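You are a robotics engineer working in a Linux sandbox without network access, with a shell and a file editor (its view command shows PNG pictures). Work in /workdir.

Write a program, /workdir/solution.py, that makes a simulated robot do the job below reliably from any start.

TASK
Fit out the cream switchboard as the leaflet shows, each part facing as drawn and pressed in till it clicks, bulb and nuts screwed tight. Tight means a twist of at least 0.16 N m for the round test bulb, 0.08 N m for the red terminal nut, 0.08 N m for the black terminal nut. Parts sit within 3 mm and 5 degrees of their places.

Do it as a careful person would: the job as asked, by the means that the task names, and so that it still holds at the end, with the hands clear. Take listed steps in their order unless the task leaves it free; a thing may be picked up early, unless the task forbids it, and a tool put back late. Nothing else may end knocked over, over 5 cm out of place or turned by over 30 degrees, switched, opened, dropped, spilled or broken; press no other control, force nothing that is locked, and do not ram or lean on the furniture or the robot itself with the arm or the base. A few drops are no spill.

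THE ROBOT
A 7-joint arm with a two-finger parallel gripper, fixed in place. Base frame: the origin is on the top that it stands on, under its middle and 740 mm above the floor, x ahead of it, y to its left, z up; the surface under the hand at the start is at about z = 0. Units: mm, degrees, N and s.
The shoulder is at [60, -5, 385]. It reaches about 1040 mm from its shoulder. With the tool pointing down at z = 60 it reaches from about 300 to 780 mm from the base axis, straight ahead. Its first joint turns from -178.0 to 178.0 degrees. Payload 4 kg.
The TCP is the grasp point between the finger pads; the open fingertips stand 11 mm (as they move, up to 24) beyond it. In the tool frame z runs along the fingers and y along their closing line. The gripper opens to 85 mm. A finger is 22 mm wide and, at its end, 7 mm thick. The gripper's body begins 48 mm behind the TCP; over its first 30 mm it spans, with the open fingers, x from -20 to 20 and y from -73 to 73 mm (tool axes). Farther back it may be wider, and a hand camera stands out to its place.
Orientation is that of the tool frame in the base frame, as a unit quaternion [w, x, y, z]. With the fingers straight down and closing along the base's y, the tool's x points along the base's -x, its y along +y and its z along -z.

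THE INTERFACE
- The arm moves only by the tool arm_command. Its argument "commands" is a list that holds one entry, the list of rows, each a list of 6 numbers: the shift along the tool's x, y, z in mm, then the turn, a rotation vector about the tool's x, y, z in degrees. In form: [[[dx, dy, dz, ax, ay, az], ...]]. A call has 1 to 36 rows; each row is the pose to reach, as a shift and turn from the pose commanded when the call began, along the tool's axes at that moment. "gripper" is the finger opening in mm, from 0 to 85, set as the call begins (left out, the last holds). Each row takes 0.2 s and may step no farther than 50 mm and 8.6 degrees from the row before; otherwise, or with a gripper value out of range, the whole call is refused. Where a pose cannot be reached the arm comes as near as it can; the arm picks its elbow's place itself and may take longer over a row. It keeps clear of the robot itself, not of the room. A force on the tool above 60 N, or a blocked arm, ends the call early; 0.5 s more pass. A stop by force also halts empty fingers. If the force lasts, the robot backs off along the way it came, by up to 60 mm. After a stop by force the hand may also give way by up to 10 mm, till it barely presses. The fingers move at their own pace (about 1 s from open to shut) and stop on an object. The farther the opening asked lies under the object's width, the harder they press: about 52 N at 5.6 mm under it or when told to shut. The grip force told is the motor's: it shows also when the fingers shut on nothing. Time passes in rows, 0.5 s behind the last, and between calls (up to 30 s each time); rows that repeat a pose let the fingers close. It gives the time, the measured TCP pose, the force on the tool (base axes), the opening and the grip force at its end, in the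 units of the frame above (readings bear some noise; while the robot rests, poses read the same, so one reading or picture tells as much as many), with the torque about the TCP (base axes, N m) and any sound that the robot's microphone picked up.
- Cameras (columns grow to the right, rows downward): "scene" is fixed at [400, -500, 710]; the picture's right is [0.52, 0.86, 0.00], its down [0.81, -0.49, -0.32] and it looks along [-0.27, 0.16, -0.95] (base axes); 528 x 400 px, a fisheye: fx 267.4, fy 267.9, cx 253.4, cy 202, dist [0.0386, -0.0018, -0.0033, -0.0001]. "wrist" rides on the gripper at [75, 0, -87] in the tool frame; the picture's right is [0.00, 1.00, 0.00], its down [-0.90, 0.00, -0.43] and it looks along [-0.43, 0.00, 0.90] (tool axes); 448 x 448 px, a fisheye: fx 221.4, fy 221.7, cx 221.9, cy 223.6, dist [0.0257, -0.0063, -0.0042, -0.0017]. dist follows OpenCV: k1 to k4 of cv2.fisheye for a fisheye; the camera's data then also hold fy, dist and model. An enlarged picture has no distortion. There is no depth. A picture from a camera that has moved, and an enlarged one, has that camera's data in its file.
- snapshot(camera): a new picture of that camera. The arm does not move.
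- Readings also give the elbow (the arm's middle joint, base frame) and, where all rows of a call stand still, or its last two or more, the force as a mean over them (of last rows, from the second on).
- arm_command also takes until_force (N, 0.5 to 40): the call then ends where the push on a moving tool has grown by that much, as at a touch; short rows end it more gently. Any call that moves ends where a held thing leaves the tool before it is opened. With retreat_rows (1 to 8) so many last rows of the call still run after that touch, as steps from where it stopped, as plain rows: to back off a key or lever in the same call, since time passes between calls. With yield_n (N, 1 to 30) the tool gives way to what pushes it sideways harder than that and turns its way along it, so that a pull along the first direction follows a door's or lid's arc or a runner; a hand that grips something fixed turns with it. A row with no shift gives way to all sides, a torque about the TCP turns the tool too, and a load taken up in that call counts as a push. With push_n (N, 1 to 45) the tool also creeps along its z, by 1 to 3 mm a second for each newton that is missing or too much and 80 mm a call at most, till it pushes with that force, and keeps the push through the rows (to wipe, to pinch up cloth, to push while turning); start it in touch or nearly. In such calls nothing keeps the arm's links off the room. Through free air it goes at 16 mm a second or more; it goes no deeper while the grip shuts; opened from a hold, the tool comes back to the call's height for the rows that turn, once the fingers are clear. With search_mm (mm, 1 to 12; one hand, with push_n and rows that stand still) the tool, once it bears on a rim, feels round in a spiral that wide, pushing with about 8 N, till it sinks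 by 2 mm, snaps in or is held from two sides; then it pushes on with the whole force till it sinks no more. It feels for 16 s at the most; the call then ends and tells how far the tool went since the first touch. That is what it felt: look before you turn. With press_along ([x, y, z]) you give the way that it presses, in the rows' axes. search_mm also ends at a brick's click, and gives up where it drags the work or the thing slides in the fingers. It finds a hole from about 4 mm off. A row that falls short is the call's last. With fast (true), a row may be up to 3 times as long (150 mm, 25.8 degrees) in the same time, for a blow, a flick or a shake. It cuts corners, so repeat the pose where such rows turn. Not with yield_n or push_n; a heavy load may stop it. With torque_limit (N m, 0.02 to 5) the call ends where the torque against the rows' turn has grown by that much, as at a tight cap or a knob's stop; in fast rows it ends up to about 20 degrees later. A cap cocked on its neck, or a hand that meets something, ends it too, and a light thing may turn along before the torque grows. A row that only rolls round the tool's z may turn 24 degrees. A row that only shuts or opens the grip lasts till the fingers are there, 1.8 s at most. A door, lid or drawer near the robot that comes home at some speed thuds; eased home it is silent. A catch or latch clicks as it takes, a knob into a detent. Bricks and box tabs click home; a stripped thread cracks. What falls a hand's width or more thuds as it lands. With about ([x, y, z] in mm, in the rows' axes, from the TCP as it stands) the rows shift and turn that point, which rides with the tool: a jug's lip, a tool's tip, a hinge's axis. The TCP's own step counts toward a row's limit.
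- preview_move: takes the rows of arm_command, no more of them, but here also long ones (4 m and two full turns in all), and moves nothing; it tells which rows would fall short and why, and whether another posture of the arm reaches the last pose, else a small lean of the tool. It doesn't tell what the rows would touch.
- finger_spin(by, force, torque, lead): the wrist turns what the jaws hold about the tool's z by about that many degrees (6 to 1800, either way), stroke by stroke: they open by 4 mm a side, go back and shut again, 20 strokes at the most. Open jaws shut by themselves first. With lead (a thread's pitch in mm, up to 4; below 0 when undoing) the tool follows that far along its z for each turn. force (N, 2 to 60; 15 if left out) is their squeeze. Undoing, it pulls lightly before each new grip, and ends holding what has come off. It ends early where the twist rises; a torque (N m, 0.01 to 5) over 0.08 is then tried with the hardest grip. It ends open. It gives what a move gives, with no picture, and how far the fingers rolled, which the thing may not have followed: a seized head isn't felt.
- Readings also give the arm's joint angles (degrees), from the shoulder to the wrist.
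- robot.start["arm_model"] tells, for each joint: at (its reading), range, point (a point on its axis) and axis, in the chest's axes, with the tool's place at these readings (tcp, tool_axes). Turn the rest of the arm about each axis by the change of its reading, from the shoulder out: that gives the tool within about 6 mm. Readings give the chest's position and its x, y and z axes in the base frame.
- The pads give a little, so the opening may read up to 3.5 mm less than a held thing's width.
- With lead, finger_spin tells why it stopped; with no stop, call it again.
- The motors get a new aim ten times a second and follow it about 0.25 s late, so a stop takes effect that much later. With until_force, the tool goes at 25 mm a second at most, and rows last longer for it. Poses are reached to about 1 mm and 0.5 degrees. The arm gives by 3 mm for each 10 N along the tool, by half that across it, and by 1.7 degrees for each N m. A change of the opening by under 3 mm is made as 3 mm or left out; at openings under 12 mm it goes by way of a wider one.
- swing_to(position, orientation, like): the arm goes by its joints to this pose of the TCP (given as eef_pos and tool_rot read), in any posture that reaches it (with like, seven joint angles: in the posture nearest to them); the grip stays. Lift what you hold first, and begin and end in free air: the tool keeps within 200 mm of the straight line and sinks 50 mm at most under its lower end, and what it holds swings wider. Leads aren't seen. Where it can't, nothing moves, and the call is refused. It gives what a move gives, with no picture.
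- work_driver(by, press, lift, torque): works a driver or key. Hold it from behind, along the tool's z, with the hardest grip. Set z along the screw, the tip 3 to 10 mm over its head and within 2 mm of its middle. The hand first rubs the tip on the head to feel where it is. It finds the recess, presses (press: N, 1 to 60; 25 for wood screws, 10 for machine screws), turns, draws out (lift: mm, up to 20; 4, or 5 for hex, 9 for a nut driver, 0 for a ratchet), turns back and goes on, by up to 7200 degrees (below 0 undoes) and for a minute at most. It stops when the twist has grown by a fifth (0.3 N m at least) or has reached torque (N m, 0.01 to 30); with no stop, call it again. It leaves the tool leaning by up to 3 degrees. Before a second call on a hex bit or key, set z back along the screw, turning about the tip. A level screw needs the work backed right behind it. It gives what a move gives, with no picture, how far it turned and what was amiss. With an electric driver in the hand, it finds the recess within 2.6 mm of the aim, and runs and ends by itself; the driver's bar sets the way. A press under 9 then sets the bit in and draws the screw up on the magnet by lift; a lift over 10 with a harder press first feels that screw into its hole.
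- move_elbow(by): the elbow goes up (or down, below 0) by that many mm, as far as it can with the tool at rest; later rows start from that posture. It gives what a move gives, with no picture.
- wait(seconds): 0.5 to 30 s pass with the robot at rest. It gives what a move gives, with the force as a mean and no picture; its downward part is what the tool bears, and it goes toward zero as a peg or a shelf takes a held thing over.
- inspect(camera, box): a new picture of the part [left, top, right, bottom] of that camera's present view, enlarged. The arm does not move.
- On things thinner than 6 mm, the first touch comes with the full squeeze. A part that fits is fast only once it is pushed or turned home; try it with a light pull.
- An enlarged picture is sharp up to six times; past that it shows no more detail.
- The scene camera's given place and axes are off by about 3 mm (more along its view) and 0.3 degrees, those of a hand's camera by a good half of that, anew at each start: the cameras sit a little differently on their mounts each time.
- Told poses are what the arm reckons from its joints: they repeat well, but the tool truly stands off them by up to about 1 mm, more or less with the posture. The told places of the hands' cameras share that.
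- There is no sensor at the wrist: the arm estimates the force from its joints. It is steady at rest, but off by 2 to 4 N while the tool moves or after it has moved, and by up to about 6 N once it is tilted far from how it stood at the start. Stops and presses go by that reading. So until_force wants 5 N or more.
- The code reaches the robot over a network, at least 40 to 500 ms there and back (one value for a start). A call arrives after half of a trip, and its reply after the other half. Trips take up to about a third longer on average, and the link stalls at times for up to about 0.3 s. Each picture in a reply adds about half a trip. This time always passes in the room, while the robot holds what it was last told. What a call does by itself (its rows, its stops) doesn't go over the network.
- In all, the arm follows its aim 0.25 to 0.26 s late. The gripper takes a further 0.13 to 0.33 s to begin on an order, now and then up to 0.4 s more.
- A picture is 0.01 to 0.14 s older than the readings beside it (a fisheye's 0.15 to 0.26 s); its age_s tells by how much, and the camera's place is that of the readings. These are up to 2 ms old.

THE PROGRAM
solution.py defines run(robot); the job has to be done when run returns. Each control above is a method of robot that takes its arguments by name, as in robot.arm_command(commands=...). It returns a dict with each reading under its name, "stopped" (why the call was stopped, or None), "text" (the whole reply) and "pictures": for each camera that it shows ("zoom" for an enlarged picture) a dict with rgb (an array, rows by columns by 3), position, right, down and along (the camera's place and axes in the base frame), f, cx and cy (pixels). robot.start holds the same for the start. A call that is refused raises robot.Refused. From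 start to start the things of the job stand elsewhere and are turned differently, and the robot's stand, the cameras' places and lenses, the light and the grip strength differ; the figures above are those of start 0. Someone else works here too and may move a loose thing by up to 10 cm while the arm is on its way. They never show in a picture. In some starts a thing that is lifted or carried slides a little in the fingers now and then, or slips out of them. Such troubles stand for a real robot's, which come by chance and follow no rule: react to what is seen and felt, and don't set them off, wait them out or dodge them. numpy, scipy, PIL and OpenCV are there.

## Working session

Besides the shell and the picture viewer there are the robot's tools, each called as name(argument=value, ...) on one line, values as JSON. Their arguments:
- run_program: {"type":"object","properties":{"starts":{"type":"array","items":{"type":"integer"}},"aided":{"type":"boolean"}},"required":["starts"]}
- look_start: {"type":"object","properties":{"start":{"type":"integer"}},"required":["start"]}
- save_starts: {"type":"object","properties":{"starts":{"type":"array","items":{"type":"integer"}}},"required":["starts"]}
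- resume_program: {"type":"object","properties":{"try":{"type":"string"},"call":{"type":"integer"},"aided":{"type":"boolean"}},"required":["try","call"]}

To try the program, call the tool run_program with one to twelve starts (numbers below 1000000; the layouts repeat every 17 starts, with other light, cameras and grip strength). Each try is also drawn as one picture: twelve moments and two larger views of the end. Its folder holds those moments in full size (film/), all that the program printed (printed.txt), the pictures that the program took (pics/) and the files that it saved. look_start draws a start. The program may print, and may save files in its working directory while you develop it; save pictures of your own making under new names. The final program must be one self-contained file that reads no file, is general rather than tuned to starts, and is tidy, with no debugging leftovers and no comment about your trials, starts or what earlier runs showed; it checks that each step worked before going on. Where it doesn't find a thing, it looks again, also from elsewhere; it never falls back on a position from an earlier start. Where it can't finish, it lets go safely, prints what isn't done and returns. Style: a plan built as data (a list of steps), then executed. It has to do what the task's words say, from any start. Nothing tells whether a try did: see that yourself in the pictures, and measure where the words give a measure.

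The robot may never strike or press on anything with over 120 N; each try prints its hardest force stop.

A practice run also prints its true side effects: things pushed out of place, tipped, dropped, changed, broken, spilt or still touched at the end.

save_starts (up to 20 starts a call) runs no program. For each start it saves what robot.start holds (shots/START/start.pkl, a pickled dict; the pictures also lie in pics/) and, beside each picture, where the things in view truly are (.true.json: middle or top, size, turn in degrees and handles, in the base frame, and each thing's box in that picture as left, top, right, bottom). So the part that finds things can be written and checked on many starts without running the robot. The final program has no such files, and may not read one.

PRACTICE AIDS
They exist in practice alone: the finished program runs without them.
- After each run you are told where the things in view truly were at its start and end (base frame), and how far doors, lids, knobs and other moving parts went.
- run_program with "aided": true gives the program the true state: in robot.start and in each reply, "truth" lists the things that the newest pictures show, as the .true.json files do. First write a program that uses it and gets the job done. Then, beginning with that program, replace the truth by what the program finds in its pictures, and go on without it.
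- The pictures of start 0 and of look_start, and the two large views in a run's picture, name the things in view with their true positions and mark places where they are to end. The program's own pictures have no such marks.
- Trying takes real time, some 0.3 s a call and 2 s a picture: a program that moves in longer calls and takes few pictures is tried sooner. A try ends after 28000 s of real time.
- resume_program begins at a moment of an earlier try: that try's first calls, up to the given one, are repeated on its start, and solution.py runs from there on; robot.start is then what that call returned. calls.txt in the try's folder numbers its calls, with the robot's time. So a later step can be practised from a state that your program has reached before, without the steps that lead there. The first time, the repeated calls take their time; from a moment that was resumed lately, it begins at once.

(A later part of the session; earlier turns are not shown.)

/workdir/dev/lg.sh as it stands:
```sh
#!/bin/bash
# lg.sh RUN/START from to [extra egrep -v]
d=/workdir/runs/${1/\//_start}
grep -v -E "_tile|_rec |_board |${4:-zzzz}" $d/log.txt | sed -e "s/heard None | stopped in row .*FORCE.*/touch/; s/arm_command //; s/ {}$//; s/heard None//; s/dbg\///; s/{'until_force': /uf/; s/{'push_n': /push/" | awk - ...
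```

run_program(starts=[0,4,5,23,8,9,10,11,12,13,14,16], aided=true)

```text
start 0: the program ran to its end; ended at 2398 s after 1429 calls; force stops 0; side effects: none; picture: runs/034_start0/film.png
truly, at the start (base frame, mm): red terminal middle [421.0, 619.0, 10.0], turned -23.0 degrees; black terminal middle [517.0, 466.0, 10.0], turned 70.0 degrees; bulb holder middle [127.0, 333.0, 22.0], turned -67.0 degrees; white socket middle [418.0, -5.0, 15.0], turned -150.0 degrees; black socket middle [316.0, -193.0, 15.0], turned -28.0 degrees; fan regulator middle [391.0, -324.0, 19.0], turned -37.0 degrees; main switch middle [433.0, 176.0, 16.0], turned 74.0 degrees; fuse base middle [276.0, 591.0, 14.0], turned -38.0 degrees; pilot lamp middle [440.0, 248.0, 12.0], turned 22.0 degrees; piano switch middle [348.0, -103.0, 12.0], turned -119.0 degrees; piano switch middle [252.0, -111.0, 12.0], turned 29.0 degrees; piano switch middle [170.0, -121.0, 16.0], turned -123.0 degrees; piano switch middle [154.0, -218.0, 12.0], turned 95.0 degrees; fuse carrier middle [201.0, 428.0, 10.0], turned -33.0 degrees; regulator knob middle [414.0, -117.0, 9.0], turned 40.0 degrees; red terminal nut middle [518.0, -183.0, 10.0], turned 167.0 degrees
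truly, at the end (base frame, mm): red terminal middle [336.0, 285.0, 49.0], turned 0.0 degrees; black terminal middle [286.0, 285.0, 49.0], turned -90.0 degrees; bulb holder middle [310.0, 222.0, 53.0], turned -180.0 degrees; white socket middle [310.0, 156.0, 46.0], turned -90.0 degrees; black socket middle [310.0, 92.0, 46.0], turned -90.0 degrees; fan regulator middle [310.0, 28.0, 50.0], turned -90.0 degrees; main switch middle [216.0, 272.0, 47.0], turned -90.0 degrees; fuse base middle [216.0, 221.0, 45.0], turned -90.0 degrees; pilot lamp middle [216.0, 177.0, 48.0], turned -90.0 degrees; piano switch middle [216.0, 137.0, 47.0], turned -90.0 degrees; piano switch middle [216.0, 99.0, 47.0], turned -91.0 degrees; piano switch middle [216.0, 23.0, 47.0], turned -90.0 degrees; piano switch middle [216.0, 61.0, 47.0], turned -90.0 degrees; fuse carrier middle [216.0, 221.0, 63.0], turned -90.0 degrees; regulator knob middle [310.0, 28.0, 66.0], turned -89.0 degrees; red terminal nut middle [336.0, 285.0, 65.0], turned -72.0 degrees
#374 red terminal: it is not where it was seen
#398 red terminal: it is not where it was seen
#962 night lamp: it is not where it was seen
#1117 night lamp: it is not where it was seen
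#1134 night lamp: it is not where it was seen
#1151 night lamp: it is not where it was seen
#1168 night lamp: it is not where it was seen
#1185 night lamp: it is not where it was seen
#1429 The switchboard is fitted out.

start 4: the program ran to its end; ended at 2608 s after 1365 calls; force stops 0; side effects: none; picture: runs/034_start4/film.png
truly, at the start (base frame, mm): red terminal middle [69.0, 618.0, 10.0], turned 52.0 degrees; black terminal middle [502.0, 620.0, 10.0], turned -92.0 degrees; bulb holder middle [204.0, 435.0, 22.0], turned -109.0 degrees; white socket middle [409.0, 196.0, 15.0], turned -20.0 degrees; black socket middle [286.0, -331.0, 15.0], turned 67.0 degrees; fan regulator middle [468.0, -41.0, 19.0], turned -3.0 degrees; main switch middle [258.0, 682.0, 16.0], turned -179.0 degrees; fuse base middle [65.0, 412.0, 14.0], turned 91.0 degrees; pilot lamp middle [112.0, 542.0, 12.0], turned -111.0 degrees; piano switch middle [162.0, -29.0, 12.0], turned 31.0 degrees; piano switch middle [394.0, 48.0, 12.0], turned -128.0 degrees; piano switch middle [250.0, -201.0, 12.0], turned 61.0 degrees; piano switch middle [399.0, -108.0, 12.0], turned 14.0 degrees; fuse carrier middle [419.0, 275.0, 10.0], turned 79.0 degrees; regulator knob middle [215.0, -121.0, 9.0], turned 129.0 degrees; red terminal nut middle [270.0, -1.0, 10.0], turned 146.0 degrees
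truly, at the end (base frame, mm): red terminal middle [336.0, 335.0, 49.0], turned 0.0 degrees; black terminal middle [286.0, 335.0, 49.0], turned 0.0 degrees; bulb holder middle [310.0, 272.0, 53.0], turned -90.0 degrees; white socket middle [310.0, 206.0, 46.0], turned -90.0 degrees; black socket middle [310.0, 142.0, 46.0], turned -90.0 degrees; fan regulator middle [310.0, 78.0, 50.0], turned -90.0 degrees; main switch middle [216.0, 322.0, 47.0], turned -90.0 degrees; fuse base middle [216.0, 271.0, 45.0], turned 90.0 degrees; pilot lamp middle [216.0, 227.0, 48.0], turned -90.0 degrees; piano switch middle [216.0, 111.0, 47.0], turned -91.0 degrees; piano switch middle [216.0, 187.0, 47.0], turned -90.0 degrees; piano switch middle [216.0, 149.0, 47.0], turned -90.0 degrees; piano switch middle [216.0, 73.0, 47.0], turned -90.0 degrees; fuse carrier middle [216.0, 271.0, 63.0], turned -90.0 degrees; regulator knob middle [310.0, 78.0, 66.0], turned -91.0 degrees; red terminal nut middle [336.0, 335.0, 65.0], turned -177.0 degrees
#699 piano switch: a swing was stopped (the held thing left the tool; the commanded pose is now the measured one)
#893 main switch: it has slipped in the fingers
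#1365 The switchboard is fitted out.

start 5: the program ran to its end; ended at 2234 s after 1223 calls; force stops 0; side effects: none; picture: runs/034_start5/film.png
truly, at the start (base frame, mm): red terminal middle [115.0, 432.0, 10.0], turned -148.0 degrees; black terminal middle [387.0, 219.0, 10.0], turned 26.0 degrees; bulb holder middle [49.0, 284.0, 22.0], turned -14.0 degrees; white socket middle [402.0, 3.0, 15.0], turned 13.0 degrees; black socket middle [324.0, -83.0, 15.0], turned 86.0 degrees; fan regulator middle [350.0, -210.0, 19.0], turned 80.0 degrees; main switch middle [275.0, 383.0, 16.0], turned 83.0 degrees; fuse base middle [262.0, 482.0, 14.0], turned 26.0 degrees; pilot lamp middle [523.0, 406.0, 12.0], turned -47.0 degrees; piano switch middle [446.0, -213.0, 12.0], turned -163.0 degrees; piano switch middle [168.0, -129.0, 12.0], turned -162.0 degrees; piano switch middle [317.0, -299.0, 12.0], turned 82.0 degrees; piano switch middle [186.0, -298.0, 12.0], turned 159.0 degrees; fuse carrier middle [488.0, 542.0, 10.0], turned 131.0 degrees; regulator knob middle [244.0, -109.0, 9.0], turned 144.0 degrees; red terminal nut middle [459.0, 136.0, 10.0], turned -11.0 degrees
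truly, at the end (base frame, mm): red terminal middle [336.0, 285.0, 49.0], turned 0.0 degrees; black terminal middle [286.0, 285.0, 49.0], turned -180.0 degrees; bulb holder middle [310.0, 222.0, 53.0], turned -180.0 degrees; white socket middle [310.0, 156.0, 46.0], turned -90.0 degrees; black socket middle [310.0, 92.0, 46.0], turned -90.0 degrees; fan regulator middle [310.0, 28.0, 50.0], turned -90.0 degrees; main switch middle [216.0, 272.0, 47.0], turned -90.0 degrees; fuse base middle [216.0, 221.0, 45.0], turned 90.0 degrees; pilot lamp middle [216.0, 177.0, 48.0], turned 90.0 degrees; piano switch middle [216.0, 61.0, 47.0], turned -90.0 degrees; piano switch middle [216.0, 99.0, 47.0], turned -90.0 degrees; piano switch middle [216.0, 137.0, 47.0], turned -90.0 degrees; piano switch middle [216.0, 23.0, 47.0], turned -90.0 degrees; fuse carrier middle [216.0, 221.0, 63.0], turned -90.0 degrees; regulator knob middle [310.0, 28.0, 66.0], turned -90.0 degrees; red terminal nut middle [336.0, 285.0, 65.0], turned 31.0 degrees
#416 red terminal: there is no free way for the arm
#423 red terminal: there is no free way for the arm
#430 red terminal: there is no free way for the arm
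#461 red terminal: there is no free way for the arm
#1220 The switchboard is fitted out.

start 23: the program ran to its end; ended at 2457 s after 1310 calls; force stops 0; side effects: none; picture: runs/034_start23/film.png
truly, at the start (base frame, mm): red terminal middle [443.0, 588.0, 10.0], turned 85.0 degrees; black terminal middle [429.0, 182.0, 10.0], turned 24.0 degrees; bulb holder middle [506.0, 505.0, 22.0], turned 20.0 degrees; white socket middle [437.0, -13.0, 15.0], turned 166.0 degrees; black socket middle [186.0, -222.0, 15.0], turned -21.0 degrees; fan regulator middle [312.0, -207.0, 19.0], turned 61.0 degrees; main switch middle [420.0, 289.0, 16.0], turned 152.0 degrees; fuse base middle [117.0, 434.0, 14.0], turned -107.0 degrees; pilot lamp middle [181.0, 508.0, 12.0], turned -27.0 degrees; piano switch middle [185.0, -25.0, 12.0], turned -14.0 degrees; piano switch middle [314.0, 62.0, 12.0], turned -68.0 degrees; piano switch middle [548.0, -72.0, 12.0], turned 104.0 degrees; piano switch middle [424.0, -100.0, 12.0], turned 163.0 degrees; fuse carrier middle [51.0, 524.0, 10.0], turned -81.0 degrees; regulator knob middle [261.0, -9.0, 9.0], turned -41.0 degrees; red terminal nut middle [349.0, -15.0, 10.0], turned -124.0 degrees
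truly, at the end (base frame, mm): red terminal middle [336.0, 385.0, 49.0], turned 180.0 degrees; black terminal middle [286.0, 385.0, 49.0], turned -90.0 degrees; bulb holder middle [310.0, 322.0, 53.0], turned 0.0 degrees; white socket middle [310.0, 256.0, 46.0], turned -90.0 degrees; black socket middle [310.0, 192.0, 46.0], turned -90.0 degrees; fan regulator middle [310.0, 128.0, 50.0], turned -90.0 degrees; main switch middle [216.0, 372.0, 47.0], turned -90.0 degrees; fuse base middle [216.0, 321.0, 45.0], turned -90.0 degrees; pilot lamp middle [216.0, 277.0, 48.0], turned -90.0 degrees; piano switch middle [216.0, 199.0, 47.0], turned -90.0 degrees; piano switch middle [216.0, 237.0, 47.0], turned -90.0 degrees; piano switch middle [216.0, 123.0, 47.0], turned -90.0 degrees; piano switch middle [216.0, 161.0, 47.0], turned -91.0 degrees; fuse carrier middle [216.0, 321.0, 63.0], turned -90.0 degrees; regulator knob middle [310.0, 128.0, 66.0], turned -90.0 degrees; red terminal nut middle [336.0, 385.0, 65.0], turned -50.0 degrees
#928 fuse carrier: it has slipped in the fingers
#1108 black nut: it has slipped in the fingers
#1310 The switchboard is fitted out.

start 8: the program ran to its end; ended at 3652 s after 1688 calls; force stops 0; side effects: none; picture: runs/034_start8/film.png
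truly, at the start (base frame, mm): red terminal middle [598.0, 184.0, 10.0], turned -122.0 degrees; black terminal middle [649.0, -31.0, 10.0], turned 36.0 degrees; bulb holder middle [448.0, 99.0, 22.0], turned -40.0 degrees; white socket middle [217.0, -383.0, 15.0], turned -35.0 degrees; black socket middle [22.0, -256.0, 15.0], turned -67.0 degrees; fan regulator middle [-75.0, -405.0, 19.0], turned 110.0 degrees; main switch middle [409.0, 192.0, 16.0], turned -44.0 degrees; fuse base middle [746.0, 53.0, 14.0], turned 31.0 degrees; pilot lamp middle [556.0, 227.0, 12.0], turned -80.0 degrees; piano switch middle [137.0, -174.0, 12.0], turned -141.0 degrees; piano switch middle [329.0, -302.0, 12.0], turned -58.0 degrees; piano switch middle [53.0, -158.0, 12.0], turned -42.0 degrees; piano switch middle [168.0, -259.0, 12.0], turned 126.0 degrees; fuse carrier middle [532.0, -100.0, 10.0], turned 45.0 degrees; regulator knob middle [399.0, -229.0, 9.0], turned -144.0 degrees; red terminal nut middle [67.0, -460.0, 10.0], turned -104.0 degrees
truly, at the end (base frame, mm): red terminal middle [439.0, -36.0, 49.0], turned 134.0 degrees; black terminal middle [404.0, -1.0, 49.0], turned 135.0 degrees; bulb holder middle [376.0, -62.0, 53.0], turned -45.0 degrees; white socket middle [330.0, -109.0, 46.0], turned -135.0 degrees; black socket middle [284.0, -154.0, 46.0], turned -135.0 degrees; fan regulator middle [239.0, -199.0, 50.0], turned -135.0 degrees; main switch middle [345.0, 40.0, 47.0], turned -135.0 degrees; fuse base middle [309.0, 4.0, 45.0], turned -135.0 degrees; pilot lamp middle [278.0, -28.0, 48.0], turned -135.0 degrees; piano switch middle [250.0, -56.0, 47.0], turned -135.0 degrees; piano switch middle [223.0, -83.0, 47.0], turned -135.0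 degrees; piano switch middle [196.0, -110.0, 47.0], turned -135.0 degrees; piano switch middle [169.0, -136.0, 47.0], turned -135.0 degrees; fuse carrier middle [309.0, 4.0, 63.0], turned 45.0 degrees; regulator knob middle [442.0, -229.0, 9.0], turned 136.0 degrees; red terminal nut middle [439.0, -36.0, 65.0], turned 36.0 degrees
#236 white socket: a swing was stopped (the held thing left the tool; the commanded pose is now the measured one)
#503 white socket: it is nowhere to be seen
#559 white socket: it is not where it was seen
#1068 piano switch: it is not where it was seen
#1170 fingertips piano switch
#1336 regulator knob: the hand has no room to take it
#1352 regulator knob: the hand has no room to take it
#1590 regulator knob: the hand has no room to take it
#1605 regulator knob: the hand has no room to take it
#1688 Not done: regulator knob

start 9: the program ran to its end; ended at 2038 s after 1108 calls; force stops 0; side effects: none; picture: runs/034_start9/film.png
truly, at the start (base frame, mm): red terminal middle [438.0, 83.0, 10.0], turned -110.0 degrees; black terminal middle [275.0, 159.0, 10.0], turned -148.0 degrees; bulb holder middle [696.0, -100.0, 22.0], turned -155.0 degrees; white socket middle [327.0, -307.0, 15.0], turned -179.0 degrees; black socket middle [180.0, -317.0, 15.0], turned 97.0 degrees; fan regulator middle [110.0, -433.0, 19.0], turned 179.0 degrees; main switch middle [474.0, 335.0, 16.0], turned 108.0 degrees; fuse base middle [473.0, -91.0, 14.0], turned -123.0 degrees; pilot lamp middle [345.0, 230.0, 12.0], turned -161.0 degrees; piano switch middle [69.0, -150.0, 16.0], turned -145.0 degrees; piano switch middle [61.0, -234.0, 12.0], turned -175.0 degrees; piano switch middle [-88.0, -300.0, 12.0], turned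 155.0 degrees; piano switch middle [49.0, -365.0, 12.0], turned 56.0 degrees; fuse carrier middle [449.0, -181.0, 10.0], turned 170.0 degrees; regulator knob middle [335.0, -502.0, 9.0], turned 10.0 degrees; red terminal nut middle [426.0, -250.0, 10.0], turned 94.0 degrees
truly, at the end (base frame, mm): red terminal middle [439.0, -36.0, 49.0], turned -135.0 degrees; black terminal middle [404.0, -1.0, 49.0], turned -135.0 degrees; bulb holder middle [376.0, -62.0, 53.0], turned -135.0 degrees; white socket middle [329.0, -109.0, 46.0], turned -135.0 degrees; black socket middle [284.0, -154.0, 46.0], turned -135.0 degrees; fan regulator middle [239.0, -199.0, 50.0], turned -135.0 degrees; main switch middle [345.0, 40.0, 47.0], turned -135.0 degrees; fuse base middle [309.0, 3.0, 45.0], turned -135.0 degrees; pilot lamp middle [278.0, -28.0, 48.0], turned -135.0 degrees; piano switch middle [169.0, -137.0, 47.0], turned -135.0 degrees; piano switch middle [223.0, -83.0, 47.0], turned -136.0 degrees; piano switch middle [196.0, -110.0, 47.0], turned -135.0 degrees; piano switch middle [250.0, -56.0, 47.0], turned -136.0 degrees; fuse carrier middle [309.0, 4.0, 63.0], turned -135.0 degrees; regulator knob middle [239.0, -199.0, 66.0], turned -135.0 degrees; red terminal nut middle [439.0, -36.0, 65.0], turned 96.0 degrees
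#282 black terminal: it is not where it was seen
#751 fingertips fuse base
#1108 The switchboard is fitted out.

start 10: the program ran to its end; ended at 2160 s after 1177 calls; force stops 0; side effects: none; picture: runs/034_start10/film.png
truly, at the start (base frame, mm): red terminal middle [163.0, 497.0, 10.0], turned 176.0 degrees; black terminal middle [211.0, 560.0, 10.0], turned 13.0 degrees; bulb holder middle [198.0, 392.0, 22.0], turned 169.0 degrees; white socket middle [431.0, 71.0, 15.0], turned 107.0 degrees; black socket middle [323.0, -161.0, 15.0], turned 83.0 degrees; fan regulator middle [210.0, -117.0, 19.0], turned 46.0 degrees; main switch middle [257.0, 635.0, 16.0], turned -58.0 degrees; fuse base middle [489.0, 468.0, 14.0], turned 150.0 degrees; pilot lamp middle [451.0, 592.0, 12.0], turned 16.0 degrees; piano switch middle [378.0, -67.0, 12.0], turned -115.0 degrees; piano switch middle [233.0, -287.0, 12.0], turned -12.0 degrees; piano switch middle [332.0, -309.0, 12.0], turned -122.0 degrees; piano switch middle [462.0, -207.0, 12.0], turned 135.0 degrees; fuse carrier middle [102.0, 343.0, 10.0], turned 107.0 degrees; regulator knob middle [430.0, 225.0, 9.0], turned -37.0 degrees; red terminal nut middle [441.0, -62.0, 10.0], turned 143.0 degrees
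truly, at the end (base frame, mm): red terminal middle [336.0, 285.0, 49.0], turned -90.0 degrees; black terminal middle [286.0, 285.0, 49.0], turned -90.0 degrees; bulb holder middle [310.0, 222.0, 53.0], turned 90.0 degrees; white socket middle [310.0, 156.0, 46.0], turned -90.0 degrees; black socket middle [310.0, 92.0, 46.0], turned -90.0 degrees; fan regulator middle [310.0, 28.0, 50.0], turned -90.0 degrees; main switch middle [216.0, 272.0, 47.0], turned -90.0 degrees; fuse base middle [216.0, 221.0, 45.0], turned 90.0 degrees; pilot lamp middle [216.0, 177.0, 48.0], turned -90.0 degrees; piano switch middle [216.0, 137.0, 47.0], turned -90.0 degrees; piano switch middle [216.0, 23.0, 47.0], turned -90.0 degrees; piano switch middle [216.0, 99.0, 47.0], turned -90.0 degrees; piano switch middle [216.0, 61.0, 47.0], turned -90.0 degrees; fuse carrier middle [216.0, 221.0, 63.0], turned -90.0 degrees; regulator knob middle [310.0, 28.0, 66.0], turned -90.0 degrees; red terminal nut middle [336.0, 285.0, 65.0], turned -139.0 degrees
#461 fingertips piano switch
#1177 The switchboard is fitted out.

start 11: the program ran to its end; ended at 2052 s after 1112 calls; force stops 0; side effects: none; picture: runs/034_start11/film.png
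truly, at the start (base frame, mm): red terminal middle [306.0, -245.0, 10.0], turned 51.0 degrees; black terminal middle [338.0, 64.0, 10.0], turned 74.0 degrees; bulb holder middle [406.0, -24.0, 22.0], turned 126.0 degrees; white socket middle [-76.0, -490.0, 15.0], turned 88.0 degrees; black socket middle [72.0, -449.0, 15.0], turned -11.0 degrees; fan regulator middle [-126.0, -332.0, 19.0], turned 115.0 degrees; main switch middle [163.0, 87.0, 16.0], turned -120.0 degrees; fuse base middle [330.0, 151.0, 14.0], turned -49.0 degrees; pilot lamp middle [688.0, 96.0, 12.0], turned -65.0 degrees; piano switch middle [-31.0, -295.0, 12.0], turned 123.0 degrees; piano switch middle [182.0, -398.0, 12.0], turned 160.0 degrees; piano switch middle [-14.0, -425.0, 12.0], turned -26.0 degrees; piano switch middle [42.0, -333.0, 12.0], turned -33.0 degrees; fuse carrier middle [465.0, 47.0, 10.0], turned -102.0 degrees; regulator knob middle [143.0, -592.0, 9.0], turned 49.0 degrees; red terminal nut middle [300.0, -305.0, 10.0], turned 68.0 degrees
truly, at the end (base frame, mm): red terminal middle [368.0, -107.0, 49.0], turned 45.0 degrees; black terminal middle [333.0, -71.0, 49.0], turned 135.0 degrees; bulb holder middle [305.0, -133.0, 53.0], turned -135.0 degrees; white socket middle [259.0, -180.0, 46.0], turned -135.0 degrees; black socket middle [213.0, -225.0, 46.0], turned -135.0 degrees; fan regulator middle [168.0, -270.0, 50.0], turned -135.0 degrees; main switch middle [274.0, -31.0, 47.0], turned -135.0 degrees; fuse base middle [238.0, -67.0, 45.0], turned -135.0 degrees; pilot lamp middle [207.0, -98.0, 48.0], turned -135.0 degrees; piano switch middle [152.0, -153.0, 47.0], turned -135.0 degrees; piano switch middle [98.0, -207.0, 47.0], turned -135.0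 degrees; piano switch middle [179.0, -127.0, 47.0], turned -135.0 degrees; piano switch middle [125.0, -180.0, 47.0], turned -135.0 degrees; fuse carrier middle [238.0, -67.0, 63.0], turned -135.0 degrees; regulator knob middle [168.0, -270.0, 66.0], turned -135.0 degrees; red terminal nut middle [368.0, -107.0, 65.0], turned 88.0 degrees
#549 piano switch: a swing was stopped (the held thing left the tool; the commanded pose is now the measured one)
#1112 The switchboard is fitted out.

start 12: the program ran to its end; ended at 2461 s after 1097 calls; force stops 0; side effects: none; picture: runs/034_start12/film.png
truly, at the start (base frame, mm): red terminal middle [662.0, 206.0, 10.0], turned 13.0 degrees; black terminal middle [587.0, 168.0, 10.0], turned 122.0 degrees; white socket middle [216.0, -297.0, 15.0], turned 152.0 degrees; black socket middle [46.0, -332.0, 15.0], turned -55.0 degrees; fan regulator middle [-15.0, -203.0, 19.0], turned -130.0 degrees; main switch middle [340.0, 292.0, 16.0], turned -61.0 degrees; fuse base middle [601.0, 260.0, 14.0], turned -32.0 degrees; pilot lamp middle [507.0, 237.0, 12.0], turned -14.0 degrees; piano switch middle [154.0, -527.0, 12.0], turned -107.0 degrees; piano switch middle [267.0, -370.0, 12.0], turned -135.0 degrees; piano switch middle [-27.0, -428.0, 12.0], turned 116.0 degrees; piano switch middle [73.0, -234.0, 12.0], turned 92.0 degrees; fuse carrier middle [500.0, 79.0, 10.0], turned -49.0 degrees; regulator knob middle [204.0, -394.0, 9.0], turned 90.0 degrees; red terminal nut middle [151.0, -342.0, 10.0], turned 74.0 degrees; black terminal nut middle [125.0, -392.0, 10.0], turned -166.0 degrees
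truly, at the end (base frame, mm): red terminal middle [439.0, -36.0, 49.0], turned 135.0 degrees; black terminal middle [404.0, -1.0, 49.0], turned 135.0 degrees; bulb holder middle [376.0, -62.0, 53.0], turned 45.0 degrees; white socket middle [329.0, -109.0, 46.0], turned -135.0 degrees; black socket middle [284.0, -154.0, 46.0], turned -135.0 degrees; fan regulator middle [239.0, -199.0, 50.0], turned -135.0 degrees; main switch middle [345.0, 40.0, 47.0], turned -135.0 degrees; fuse base middle [309.0, 3.0, 45.0], turned 45.0 degrees; pilot lamp middle [278.0, -28.0, 48.0], turned -134.0 degrees; piano switch middle [196.0, -110.0, 47.0], turned -135.0 degrees; piano switch middle [223.0, -83.0, 47.0], turned -135.0 degrees; piano switch middle [250.0, -56.0, 47.0], turned -135.0 degrees; piano switch middle [169.0, -137.0, 47.0], turned -135.0 degrees; fuse carrier middle [309.0, 4.0, 63.0], turned -135.0 degrees; regulator knob middle [239.0, -199.0, 66.0], turned -136.0 degrees; red terminal nut middle [439.0, -36.0, 65.0], turned 85.0 degrees
#1096 The switchboard is fitted out.

start 13: the program ran to its end; ended at 2576 s after 1195 calls; force stops 0; side effects: none; picture: runs/034_start13/film.png
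truly, at the start (base frame, mm): red terminal middle [89.0, 249.0, 10.0], turned 81.0 degrees; black terminal middle [164.0, 570.0, 10.0], turned -80.0 degrees; bulb holder middle [227.0, 497.0, 22.0], turned 130.0 degrees; white socket middle [489.0, -108.0, 15.0], turned -161.0 degrees; black socket middle [414.0, 194.0, 15.0], turned 171.0 degrees; fan regulator middle [159.0, -289.0, 19.0], turned 14.0 degrees; main switch middle [207.0, 652.0, 16.0], turned 40.0 degrees; fuse base middle [142.0, 456.0, 14.0], turned -113.0 degrees; pilot lamp middle [500.0, 608.0, 12.0], turned 41.0 degrees; piano switch middle [211.0, -6.0, 16.0], turned -108.0 degrees; piano switch middle [347.0, -25.0, 12.0], turned 131.0 degrees; piano switch middle [404.0, -180.0, 12.0], turned -19.0 degrees; piano switch middle [270.0, -245.0, 12.0], turned -174.0 degrees; fuse carrier middle [312.0, 479.0, 10.0], turned 89.0 degrees; regulator knob middle [177.0, -211.0, 9.0], turned -110.0 degrees; red terminal nut middle [448.0, 38.0, 10.0], turned -135.0 degrees
truly, at the end (base frame, mm): red terminal middle [336.0, 335.0, 49.0], turned 90.0 degrees; black terminal middle [286.0, 335.0, 49.0], turned -90.0 degrees; bulb holder middle [310.0, 272.0, 53.0], turned 90.0 degrees; white socket middle [310.0, 206.0, 46.0], turned -90.0 degrees; black socket middle [310.0, 142.0, 46.0], turned -90.0 degrees; fan regulator middle [310.0, 78.0, 50.0], turned -90.0 degrees; main switch middle [216.0, 322.0, 47.0], turned -90.0 degrees; fuse base middle [216.0, 271.0, 45.0], turned -90.0 degrees; pilot lamp middle [216.0, 227.0, 48.0], turned -90.0 degrees; piano switch middle [216.0, 73.0, 47.0], turned -90.0 degrees; piano switch middle [216.0, 111.0, 47.0], turned -91.0 degrees; piano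 switch middle [216.0, 149.0, 47.0], turned -90.0 degrees; piano switch middle [216.0, 187.0, 47.0], turned -90.0 degrees; fuse carrier middle [216.0, 271.0, 63.0], turned -90.0 degrees; regulator knob middle [310.0, 78.0, 66.0], turned -90.0 degrees; red terminal nut middle [336.0, 335.0, 65.0], turned -119.0 degrees
#399 red terminal: it has slipped in the fingers
#584 piano switch: it has slipped in the fingers
#730 fingertips piano switch
#829 fingertips fuse base
#1195 The switchboard is fitted out.

start 14: the program ran to its end; ended at 2242 s after 1178 calls; force stops 0; side effects: none; picture: runs/034_start14/film.png
truly, at the start (base frame, mm): red terminal middle [409.0, 249.0, 10.0], turned -39.0 degrees; black terminal middle [165.0, 474.0, 10.0], turned -97.0 degrees; bulb holder middle [130.0, 279.0, 22.0], turned 174.0 degrees; white socket middle [426.0, 103.0, 15.0], turned 4.0 degrees; black socket middle [498.0, -261.0, 15.0], turned -98.0 degrees; fan regulator middle [390.0, -183.0, 19.0], turned -78.0 degrees; main switch middle [300.0, 461.0, 16.0], turned -178.0 degrees; fuse base middle [213.0, 368.0, 14.0], turned -60.0 degrees; pilot lamp middle [-6.0, 380.0, 12.0], turned 96.0 degrees; piano switch middle [236.0, -122.0, 16.0], turned -121.0 degrees; piano switch middle [408.0, 6.0, 12.0], turned 101.0 degrees; piano switch middle [201.0, -231.0, 12.0], turned 121.0 degrees; piano switch middle [273.0, -354.0, 12.0], turned 118.0 degrees; fuse carrier middle [524.0, 493.0, 10.0], turned -12.0 degrees; regulator knob middle [329.0, -257.0, 9.0], turned -86.0 degrees; red terminal nut middle [267.0, -197.0, 10.0], turned 29.0 degrees
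truly, at the end (base frame, mm): red terminal middle [336.0, 235.0, 49.0], turned -90.0 degrees; black terminal middle [286.0, 235.0, 49.0], turned -90.0 degrees; bulb holder middle [310.0, 172.0, 53.0], turned -180.0 degrees; white socket middle [310.0, 106.0, 46.0], turned -90.0 degrees; black socket middle [310.0, 42.0, 46.0], turned -90.0 degrees; fan regulator middle [310.0, -22.0, 50.0], turned -90.0 degrees; main switch middle [216.0, 222.0, 47.0], turned -90.0 degrees; fuse base middle [216.0, 171.0, 45.0], turned -90.0 degrees; pilot lamp middle [216.0, 127.0, 48.0], turned -90.0 degrees; piano switch middle [216.0, -27.0, 47.0], turned -90.0 degrees; piano switch middle [216.0, 87.0, 47.0], turned -90.0 degrees; piano switch middle [216.0, 11.0, 47.0], turned -90.0 degrees; piano switch middle [216.0, 49.0, 47.0], turned -91.0 degrees; fuse carrier middle [216.0, 171.0, 63.0], turned -90.0 degrees; regulator knob middle [310.0, -22.0, 66.0], turned -90.0 degrees; red terminal nut middle [336.0, 235.0, 65.0], turned -98.0 degrees
#288 black terminal: the fingers did not shut on it as they should
#1178 The switchboard is fitted out.

start 16: the program ran to its end; ended at 2675 s after 1241 calls; force stops 0; side effects: none; picture: runs/034_start16/film.png
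truly, at the start (base frame, mm): red terminal middle [411.0, 275.0, 10.0], turned 15.0 degrees; black terminal middle [301.0, 417.0, 10.0], turned -105.0 degrees; bulb holder middle [571.0, 474.0, 22.0], turned 159.0 degrees; white socket middle [438.0, 133.0, 15.0], turned 73.0 degrees; black socket middle [317.0, -134.0, 15.0], turned -179.0 degrees; fan regulator middle [444.0, -223.0, 19.0], turned -50.0 degrees; main switch middle [89.0, 254.0, 16.0], turned 136.0 degrees; fuse base middle [190.0, 380.0, 14.0], turned -13.0 degrees; pilot lamp middle [197.0, 608.0, 12.0], turned -91.0 degrees; piano switch middle [370.0, -304.0, 12.0], turned -71.0 degrees; piano switch middle [376.0, -62.0, 12.0], turned -40.0 degrees; piano switch middle [182.0, -53.0, 12.0], turned -177.0 degrees; piano switch middle [228.0, -231.0, 12.0], turned 30.0 degrees; fuse carrier middle [102.0, 486.0, 10.0], turned -65.0 degrees; regulator knob middle [439.0, -154.0, 9.0], turned -1.0 degrees; red terminal nut middle [407.0, 35.0, 10.0], turned 46.0 degrees
truly, at the end (base frame, mm): red terminal middle [336.0, 285.0, 49.0], turned -90.0 degrees; black terminal middle [286.0, 285.0, 49.0], turned -90.0 degrees; bulb holder middle [310.0, 222.0, 53.0], turned 90.0 degrees; white socket middle [310.0, 156.0, 46.0], turned -90.0 degrees; black socket middle [310.0, 92.0, 46.0], turned -90.0 degrees; fan regulator middle [310.0, 28.0, 50.0], turned -90.0 degrees; main switch middle [216.0, 272.0, 47.0], turned -90.0 degrees; fuse base middle [216.0, 221.0, 45.0], turned -90.0 degrees; pilot lamp middle [216.0, 177.0, 48.0], turned -90.0 degrees; piano switch middle [216.0, 23.0, 47.0], turned -90.0 degrees; piano switch middle [216.0, 99.0, 47.0], turned -91.0 degrees; piano switch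 middle [216.0, 137.0, 47.0], turned -91.0 degrees; piano switch middle [216.0, 61.0, 47.0], turned -90.0 degrees; fuse carrier middle [216.0, 221.0, 63.0], turned -90.0 degrees; regulator knob middle [310.0, 28.0, 66.0], turned -90.0 degrees; red terminal nut middle [336.0, 285.0, 65.0], turned 35.0 degrees
#291 black terminal: a swing was stopped (the held thing left the tool; the commanded pose is now the measured one)
#471 piano switch: it has slipped in the fingers
#1241 The switchboard is fitted out.
```

View /workdir/runs/034_start8/film.png

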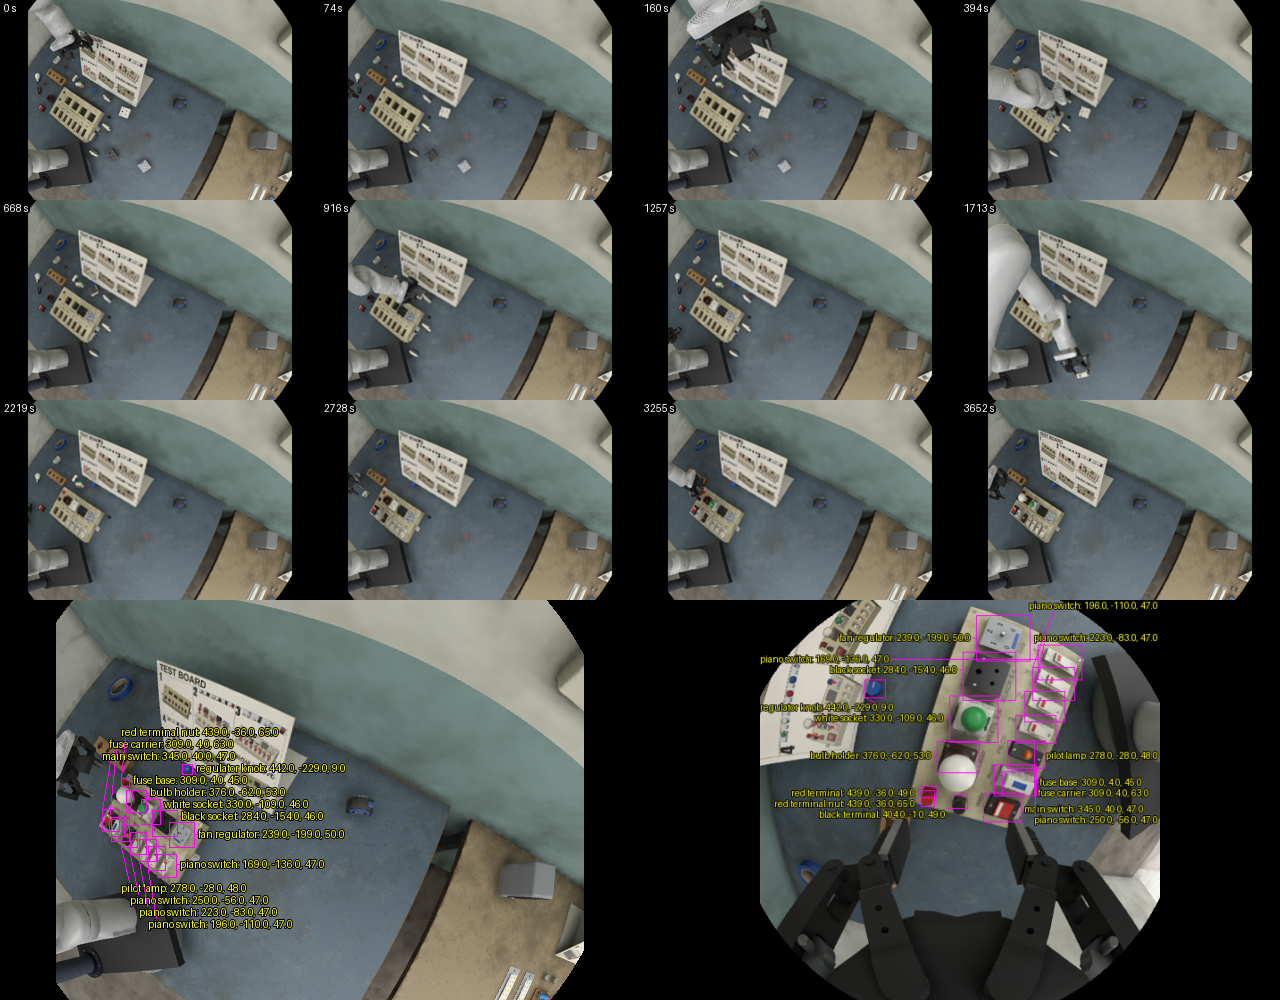

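```bash
cd /workdir; grep -l BUG runs/034_*/log.txt; grep -n -E "!!|=====" runs/034_start8/log.txt | cut -c1-150; grep -h "cpu" runs/034_*/log.txt
```

```text
109:   258 #155 ===== 0 fan regulator
126:   332 #191 ===== 1 black socket
142:   388 #223 ===== 2 white socket
147:   419 #236 !! white socket: a swing was stopped (the held thing left the tool; the commanded pose is now the measured one)
355:   846 #503 !! white socket: it is nowhere to be seen
397:   968 #559 !! white socket: it is not where it was seen
447:  1141 #651 ===== 3 bulb holder
464:  1205 #684 ===== 4 black terminal
487:  1318 #745 ===== 5 red terminal
513:  1440 #808 ===== 6 piano switch
564:  1617 #898 ===== 7 piano switch
617:  1796 #991 ===== 8 piano switch
651:  1927 #1056 ===== 9 piano switch
665:  1954 #1068 !! piano switch: it is not where it was seen
719:  2149 #1170 !! fingertips piano switch
727:  2167 #1180 ===== 10 pilot lamp
751:  2276 #1239 ===== 11 fuse base
768:  2342 #1275 ===== 12 main switch
784:  2402 #1306 ===== 13 regulator knob
835:  2475 #1336 !! regulator knob: the hand has no room to take it
868:  2507 #1352 !! regulator knob: the hand has no room to take it
881:  2549 #1366 ===== 14 fuse carrier
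917:  2716 #1451 ===== 15 night lamp
942:  2829 #1514 ===== 16 black nut
962:  3095 #1553 ===== 17 red nut
981:  3340 #1590 ===== 13 regulator knob
1005:  3340 #1590 !! regulator knob: the hand has no room to take it
1037:  3375 #1605 !! regulator knob: the hand has no room to take it
1049:  3413 #1618 ===== 18 test bulb
1081:  3652 #1688 !! Not done: regulator knob
  2398 #1429 end; cpu 216
  2160 #1177 end; cpu 123
  2052 #1112 end; cpu 135
  2461 #1096 end; cpu 110
  2576 #1195 end; cpu 134
  2242 #1178 end; cpu 141
  2675 #1241 end; cpu 160
  2457 #1310 end; cpu 144
  2608 #1365 end; cpu 156
  2234 #1220 end; cpu 154
  3652 #1688 end; cpu 507
  2038 #1108 end; cpu 138
```

```bash
cd /workdir/dev && W=190 ./lg.sh 034/8 388 1145 "travel|goal shift" | head -120; cat t10.py
```

```text
 388 #223 080_seat_black_socket e0.98 h 0.5
 388 #223 ===== 2 white socket
 388 #223 plan white socket 1 w50 hold 1.9 pick 1.1 (0) put 1.7 (0) at [ 330. -107. 45.] 0.7s
 400 #229 081_confirm_white_socket white socket r0 [ 218.8 -382.3 15.9] p0.87 e0.97 s1.00 x0.00 ok d [-1.4 -1.6 0.6] [ 0. 0. -0.1]
 415 #236 swing_to {} [324.8, -201.1, 135.2] F [0.8, -0.6, -0.4] gap 42.9 | the held thing left the tool; the commanded pose is now the measured one
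 419 #236 !! white socket: a swing was stopped (the held thing left the tool; the commanded pose is now the measured one)
 421 #237 survey [ 326. -202. 169.]
 430 #256 survey [298. -83. 22.]
 462 #269 survey [ -70. -224. -0.]
 493 #282 survey [ 184. -479. -0.]
 508 #295 survey [ 453. -211. -0.]
 529 #312 survey [199. 44. -0.]
 558 #321 survey [723. 57. -0.]
 572 #340 survey [469. 312. -0.]
 600 #352 survey [ -85. -421. -0.]
 627 #366 survey [ 169. -677. -0.]
 638 #375 survey [ 438. -409. -0.]
 650 #386 survey [ 185. -154. -0.]
 667 #400 survey [ 708. -141. -0.]
 692 #412 survey [454. 114. -0.]
 709 #424 survey [-55. -26. -0.]
 742 #439 survey [ 198. -281. -0.]
 759 #455 survey [468. -13. -0.]
 788 #472 survey [214. 242. -0.]
 815 #482 survey [738. 255. -0.]
 827 #495 survey [484. 510. -0.]
 846 #503 !! white socket: it is nowhere to be seen
 851 #504 survey [298. -83. 22.]
 862 #519 plan white socket 48 none 0.0s
 862 #519 plan white socket 72 none 0.0s
 862 #519 plan white socket 51 none 0.2s
 862 #519 plan white socket 51 none 0.1s
 862 #519 plan white socket 51 none 0.2s
 862 #519 plan white socket 60 none 0.2s
 862 #519 plan white socket 60 none 0.1s
 862 #519 plan white socket 60 none 0.2s
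 862 #519 plan white socket 48 none 0.0s
 862 #519 plan white socket 72 none 0.0s
 862 #519 plan white socket 51 none 0.3s
 862 #519 plan white socket 51 none 0.2s
 862 #519 plan white socket 51 none 0.3s
 862 #519 plan white socket 60 none 0.3s
 862 #519 plan white socket 60 none 0.2s
 862 #519 plan white socket 60 none 0.3s
 862 #519 plan white socket 48 none 0.0s
 862 #519 plan white socket 72 none 0.0s
 862 #519 plan white socket 51 w51 hold 6.8 pick 6.4 (37) put 1.8 (55) at [ -19. -540. 25.] 1.0s
 903 #527 258_confirm_white_socket white socket r1 [ 404.1 -225.9 16. ] p0.90 e0.99 s0.92 x0.02 ok d [ 1.2 -2.8 0.7] [ 0.2 0.1 -0. ]
 931 #540 259_hand_white_socket e0.88 d(tool) [0. 0.2 0.2] [ 0.6 -0.1 -0. ] gap 51.2
 938 #544 260_hand_white_socket e0.88 d(tool) [ 0.1 -0.2 0.1] [ 0.2 -0. -0. ] gap 51.2
 940 #545 target [ -4.8 -544.1 37.4] at [ -5.4 -544. 42.2] rot [0.1 0.3 0.2]
 940 #546 uf5} [-4.5, -544.7, 38.0] F [0.9, 0.8, -1.1] gap 51.2 touch
 941 #547 uf5} [-4.6, -544.9, 38.0] F [0.4, 0.6, -1.4] gap 51.2 touch
 946 #549 plan white socket 48 w50 hold 1.1 pick 1.6 (48) put 1.6 (42) at [-190. -410. 14.] 1.3s
 968 #559 261_confirm_white_socket white socket r4 [ -18.3 -542.3 25.1] p0.85 e0.44 s1.00 x0.00 BAD d [ 1.7 -2.3 0.1] [0. 0.3 0.2]
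 968 #559 !! white socket: it is not where it was seen
 971 #560 survey [ -20. -540. 25.]
 980 #581 plan white socket 48 w50 hold 1.1 pick 1.7 (48) put 1.5 (42) at [-110. -430. 14.] 0.8s
 1024 #588 278_confirm_white_socket white socket r5 [ -19.8 -541.5 25.1] p0.89 e0.83 s1.00 x0.00 ok d [ 0.1 -0.9 0.1] [179.8 0.9 -0.6]
 1024 #588 plan white socket 48 w50 hold 1.1 pick 1.7 (48) put 1.5 (42) at [-110. -430. 14.] 0.8s
 1032 #593 279_confirm_white_socket white socket r5 [ -19.8 -541.6 25.2] p0.90 e0.83 s1.00 x0.00 ok d [-0. -0.1 0.1] [-0. 0.1 -0. ]
 1052 #602 280_hand_white_socket e0.92 d(tool) [-0.2 -1. -1.2] [ 0. -0.1 0.1] gap 49.9
 1060 #607 281_hand_white_socket e0.91 d(tool) [-0. 0.1 0. ] [0. 0.1 0. ] gap 49.9
 1062 #608 target [-105.9 -433.4 28.8] at [-106.5 -432.7 33.1] rot [ 0.1 -0.2 -0.3]
 1062 #609 uf5} [-105.6, -433.4, 29.4] F [1.0, 0.4, -0.3] gap 49.9 touch
 1064 #610 uf5} [-105.4, -433.6, 29.5] F [0.8, -0.1, -0.3] gap 49.9 touch
 1069 #612 plan white socket 1 w50 hold 1.9 pick 0.7 (0) put 1.4 (0) at [ 330. -107. 45.] 0.5s
 1079 #618 282_confirm_white_socket white socket r0 [-109.4 -431.1 16. ] p0.89 e0.99 s1.00 x0.03 ok d [ 0.6 -1.1 0.7] [-0. -0.5 90.1]
 1079 #618 plan white socket 1 w50 hold 1.9 pick 0.7 (0) put 1.4 (0) at [ 330. -107. 45.] 0.5s
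 1090 #623 283_confirm_white_socket white socket r0 [-109.5 -431. 16.2] p0.87 e0.98 s1.00 x0.02 ok d [-0.1 0.2 0.2] [-0.3 0.3 0. ]
 1116 #636 284_hand_white_socket e0.85 d(tool) [ 0.8 -0.8 0.5] [-0.2 -0.1 0.4] gap 49.9
 1123 #641 286_hand_white_socket e0.93 d(tool) [ 0.2 0.2 -0.3] [0.1 0.3 0. ] gap 49.9
 1125 #642 target [ 330.4 -108.4 73.1] at [ 330. -109.1 90. ] rot [-0.4 0.1 0.1]
 1125 #643 uf8.0} [330.9, -108.5, 75.1] F [1.3, -0.3, 1.5] gap 49.9 touch
 1127 #644 uf8.0} [331.0, -108.6, 75.1] F [0.8, -0.8, 1.2] gap 49.9 touch
 1128 #645 push20} [331.1, -108.9, 74.8] F [-1.4, -0.3, 19.6] gap 49.9 | 
 1132 #646 push34} [330.8, -108.5, 66.9] F [-2.8, 0.0, 33.1] gap 49.9 heard snap | 
 1141 #651 288_seat_white_socket e0.98 h 0.7
 1141 #651 ===== 3 bulb holder
 1141 #651 plan bulb holder 4 w50 hold 2.2 pick 0.3 (0) put 1.6 (0) at [377. -61. 45.] 0.2s
from dbg import *
np.set_printoptions(suppress=True,linewidth=200)
run,tag,spot=sys.argv[1],sys.argv[2],tuple(map(float,sys.argv[3].split(',')))
f=state(run,tag); b=f.bench; b.room[1]=Thing(ROBOT,np.eye(4))
part=min(b.loose,key=lambda t:np.linalg.norm(t.middle[:2]-spot)); print(run,part.kind.name,part.middle.round(),part.doubt,part.pose[:3,:3].round(2).tolist())
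if len(sys.argv)>4: b.loose=[part]
names=['table','robot','walls','leaflet','board','rack']
for nm,sl in (('tight',TIGHT_HOLDS),('skew',SKEW_HOLDS)):
    src=part.pose@part.kind.spins; op=holds(part.kind,src,src,(0,0),sl); res=[]
    for h,st in zip(op,stands(op,src)):
        if not st: continue
        s=min(st,key=lambda s:s.cost); ob=b.obstacles(part)
        c=[clearance(placed_balls(s.tool,hand_balls(h.opening)),[t],10) for t in ob]; k=int(np.argmin(c))
        res.append((round(min(c),1),names[k] if k<6 else (ob[k].kind.name if ob[k].kind else 'clutter'),round(h.cost,1),round(s.cost,1),round(h.width),round(angle(s.tool[:3,2],-Z)),s.tool[:3,2].round(1).tolist(),s.tool[:3,1].round(1).tolist(),round(crowding(s,h.opening,ob,part.kind),1),round(crowding(s.slanted(),h.opening,ob,part.kind),1)))
    print(nm,len(op),len(res)); [print('  ',*r) for r in sorted(res,reverse=True)[:6]]
```

```bash
cd /workdir/dev && W=170 ./lg.sh 034/8 2402 2510 "travel|goal shift" | cut -c1-120 | head -60; grep -E "located|knob" ../runs/034_start8/log.txt | grep -v plan | cut -c1-160 | head -20
```

```text
 2402 #1306 388_seat_main_switch e0.88 h -0.2
 2402 #1306 ===== 13 regulator knob
 2402 #1306 plan regulator knob 1 none 0.6s
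 2402 #1306 plan regulator knob 1 none 1.2s
 2402 #1306 plan regulator knob 48 none 1.4s
 2402 #1306 plan regulator knob 72 none 1.7s
 2402 #1306 plan regulator knob 48 none 0.1s
 2402 #1306 plan regulator knob 60 none 0.1s
 2402 #1306 plan regulator knob 60 none 0.1s
 2402 #1306 plan regulator knob 60 none 0.1s
 2402 #1306 plan regulator knob 48 none 2.7s
 2402 #1306 plan regulator knob 72 none 3.2s
 2402 #1306 plan regulator knob 48 none 0.2s
 2402 #1306 plan regulator knob 60 none 0.2s
 2402 #1306 plan regulator knob 60 none 0.1s
 2402 #1306 plan regulator knob 60 none 0.1s
 2402 #1306 plan regulator knob 48 none 1.5s
 2402 #1306 plan regulator knob 72 none 1.7s
 2402 #1306 plan regulator knob 48 none 0.1s
 2402 #1306 plan regulator knob 60 none 0.1s
 2402 #1306 plan regulator knob 60 none 0.1s
 2402 #1306 plan regulator knob 60 none 0.1s
 2402 #1306 plan night lamp 48 none 0.1s
 2402 #1306 plan night lamp 72 none 0.1s
 2402 #1306 plan night lamp 49 w44 hold 1.2 pick 0.7 (0) put 0.6 (0) at [491. 145. 20.] 0.5s
 2437 #1314 389_confirm_night_lamp night lamp r2 [ 468.1 -139.2 20.3] p0.73 e0.90 s1.00 x0.01 ok d [ 0.8 -1.5 0.3] [-0.3
 2457 #1325 390_hand_night_lamp e0.91 d(tool) [ 0.4 -0.8 0.3] [-0.1 -0.1 -0.2] gap 44.2
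 2466 #1331 391_hand_night_lamp e0.92 d(tool) [0.1 0.2 0.1] [-0. 0. 0.] gap 44.2
 2468 #1332 target [498.6 148.5 29.3] at [498.8 148.7 34.6] rot [-0.3 -0. -0.2]
 2468 #1333 uf5} [498.9, 148.2, 29.3] F [0.7, 1.1, 0.9] gap 44.2 touch
 2475 #1336 plan regulator knob 1 none 0.6s
 2475 #1336 plan regulator knob 1 none 1.2s
 2475 #1336 plan regulator knob 48 none 1.4s
 2475 #1336 plan regulator knob 72 none 1.5s
 2475 #1336 plan regulator knob 44 none 0.1s
 2475 #1336 plan regulator knob 60 none 0.1s
 2475 #1336 plan regulator knob 60 none 0.1s
 2475 #1336 plan regulator knob 60 none 0.1s
 2475 #1336 plan regulator knob 48 none 2.6s
 2475 #1336 plan regulator knob 72 none 3.0s
 2475 #1336 plan regulator knob 44 none 0.2s
 2475 #1336 plan regulator knob 60 none 0.2s
 2475 #1336 plan regulator knob 60 none 0.1s
 2475 #1336 plan regulator knob 60 none 0.1s
 2475 #1336 plan regulator knob 48 none 1.4s
 2475 #1336 plan regulator knob 72 none 1.7s
 2475 #1336 plan regulator knob 44 none 0.1s
 2475 #1336 plan regulator knob 60 none 0.1s
 2475 #1336 plan regulator knob 60 none 0.1s
 2475 #1336 plan regulator knob 60 none 0.1s
 2475 #1336 !! regulator knob: the hand has no room to take it
 2498 #1337 survey [ 442. -225. 9.]
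 2507 #1352 plan regulator knob 1 none 0.6s
 2507 #1352 plan regulator knob 1 none 1.1s
 2507 #1352 plan regulator knob 48 none 1.3s
 2507 #1352 plan regulator knob 72 none 1.5s
 2507 #1352 plan regulator knob 46 none 0.1s
 2507 #1352 plan regulator knob 60 none 0.1s
 2507 #1352 plan regulator knob 60 none 0.1s
 2507 #1352 plan regulator knob 60 none 0.1s
     9 #7 located switchboard [296.8 -85.5  -0. ] -135.2 merit 1.36
    33 #23 located leaflet [ 382.6 -301.5   -0. ] -136.3 merit 1.13
   116 #65 located rack [601.6  59.3  -0.2] -135.2 merit 1.73
   181 #110 dbg/036_rec regulator knob r0 [ 400.6 -225.3    8.9] p0.89 e0.85 s1.00 x0.02 ok
   228 #134 dbg/051_rec regulator knob r3 [874.6  74.   12.5] p0.84 e0.39 s1.00 x0.64 BAD
   228 #136 dbg/053_rec regulator knob r4 [935.8  80.3  12.5] p0.52 e0.38 s1.00 x0.53 BAD
   228 #137 dbg/054_rec regulator knob r4 [922.5  -6.3  12.5] p0.61 e0.43 s1.00 x0.50 BAD
   228 #138 dbg/055_rec regulator knob r4 [877.5   5.4  12.5] p0.81 e0.40 s1.00 x0.52 BAD
   228 #139 dbg/056_rec regulator knob r3 [910.6  87.5  12.5] p0.71 e0.60 s1.00 x0.59 BAD
   228 #142 dbg/059_rec regulator knob r2 [911.1  -7.9  12.5] p0.71 e0.58 s1.00 x0.50 BAD
   258 #155 explored [('black nut', 0, 1.28), ('black socket', 0, 1.68), ('black terminal', 2, 1.54), ('bulb holder', 0, 1.29), ('fan regulator', 0, 1.8), ('fus
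   462 #269 dbg/106_rec regulator knob r0 [ 442.  -226.1    8.9] p0.91 e0.74 s0.34 x0.00 BAD
   572 #331 dbg/143_rec regulator knob r4 [876.   73.7  12.5] p0.84 e0.37 s1.00 x0.66 BAD
   572 #333 dbg/145_rec regulator knob r4 [935.2  80.2  12.5] p0.52 e0.42 s1.00 x0.55 BAD
   572 #334 dbg/146_rec regulator knob r4 [936.9   0.5  12.5] p0.49 e0.42 s1.00 x0.54 BAD
   572 #335 dbg/147_rec regulator knob r5 [876.9   5.8  12.5] p0.81 e0.39 s1.00 x0.53 BAD
   572 #336 dbg/148_rec regulator knob r3 [911.5  87.3  12.5] p0.72 e0.62 s1.00 x0.60 BAD
   572 #339 dbg/151_rec regulator knob r4 [911.2  -8.   12.5] p0.71 e0.57 s1.00 x0.50 BAD
   788 #470 dbg/228_rec regulator knob r0 [ 441.7 -225.2    8.9] p0.91 e0.66 s0.46 x0.00 ok
  2402 #1306 ===== 13 regulator knob
```

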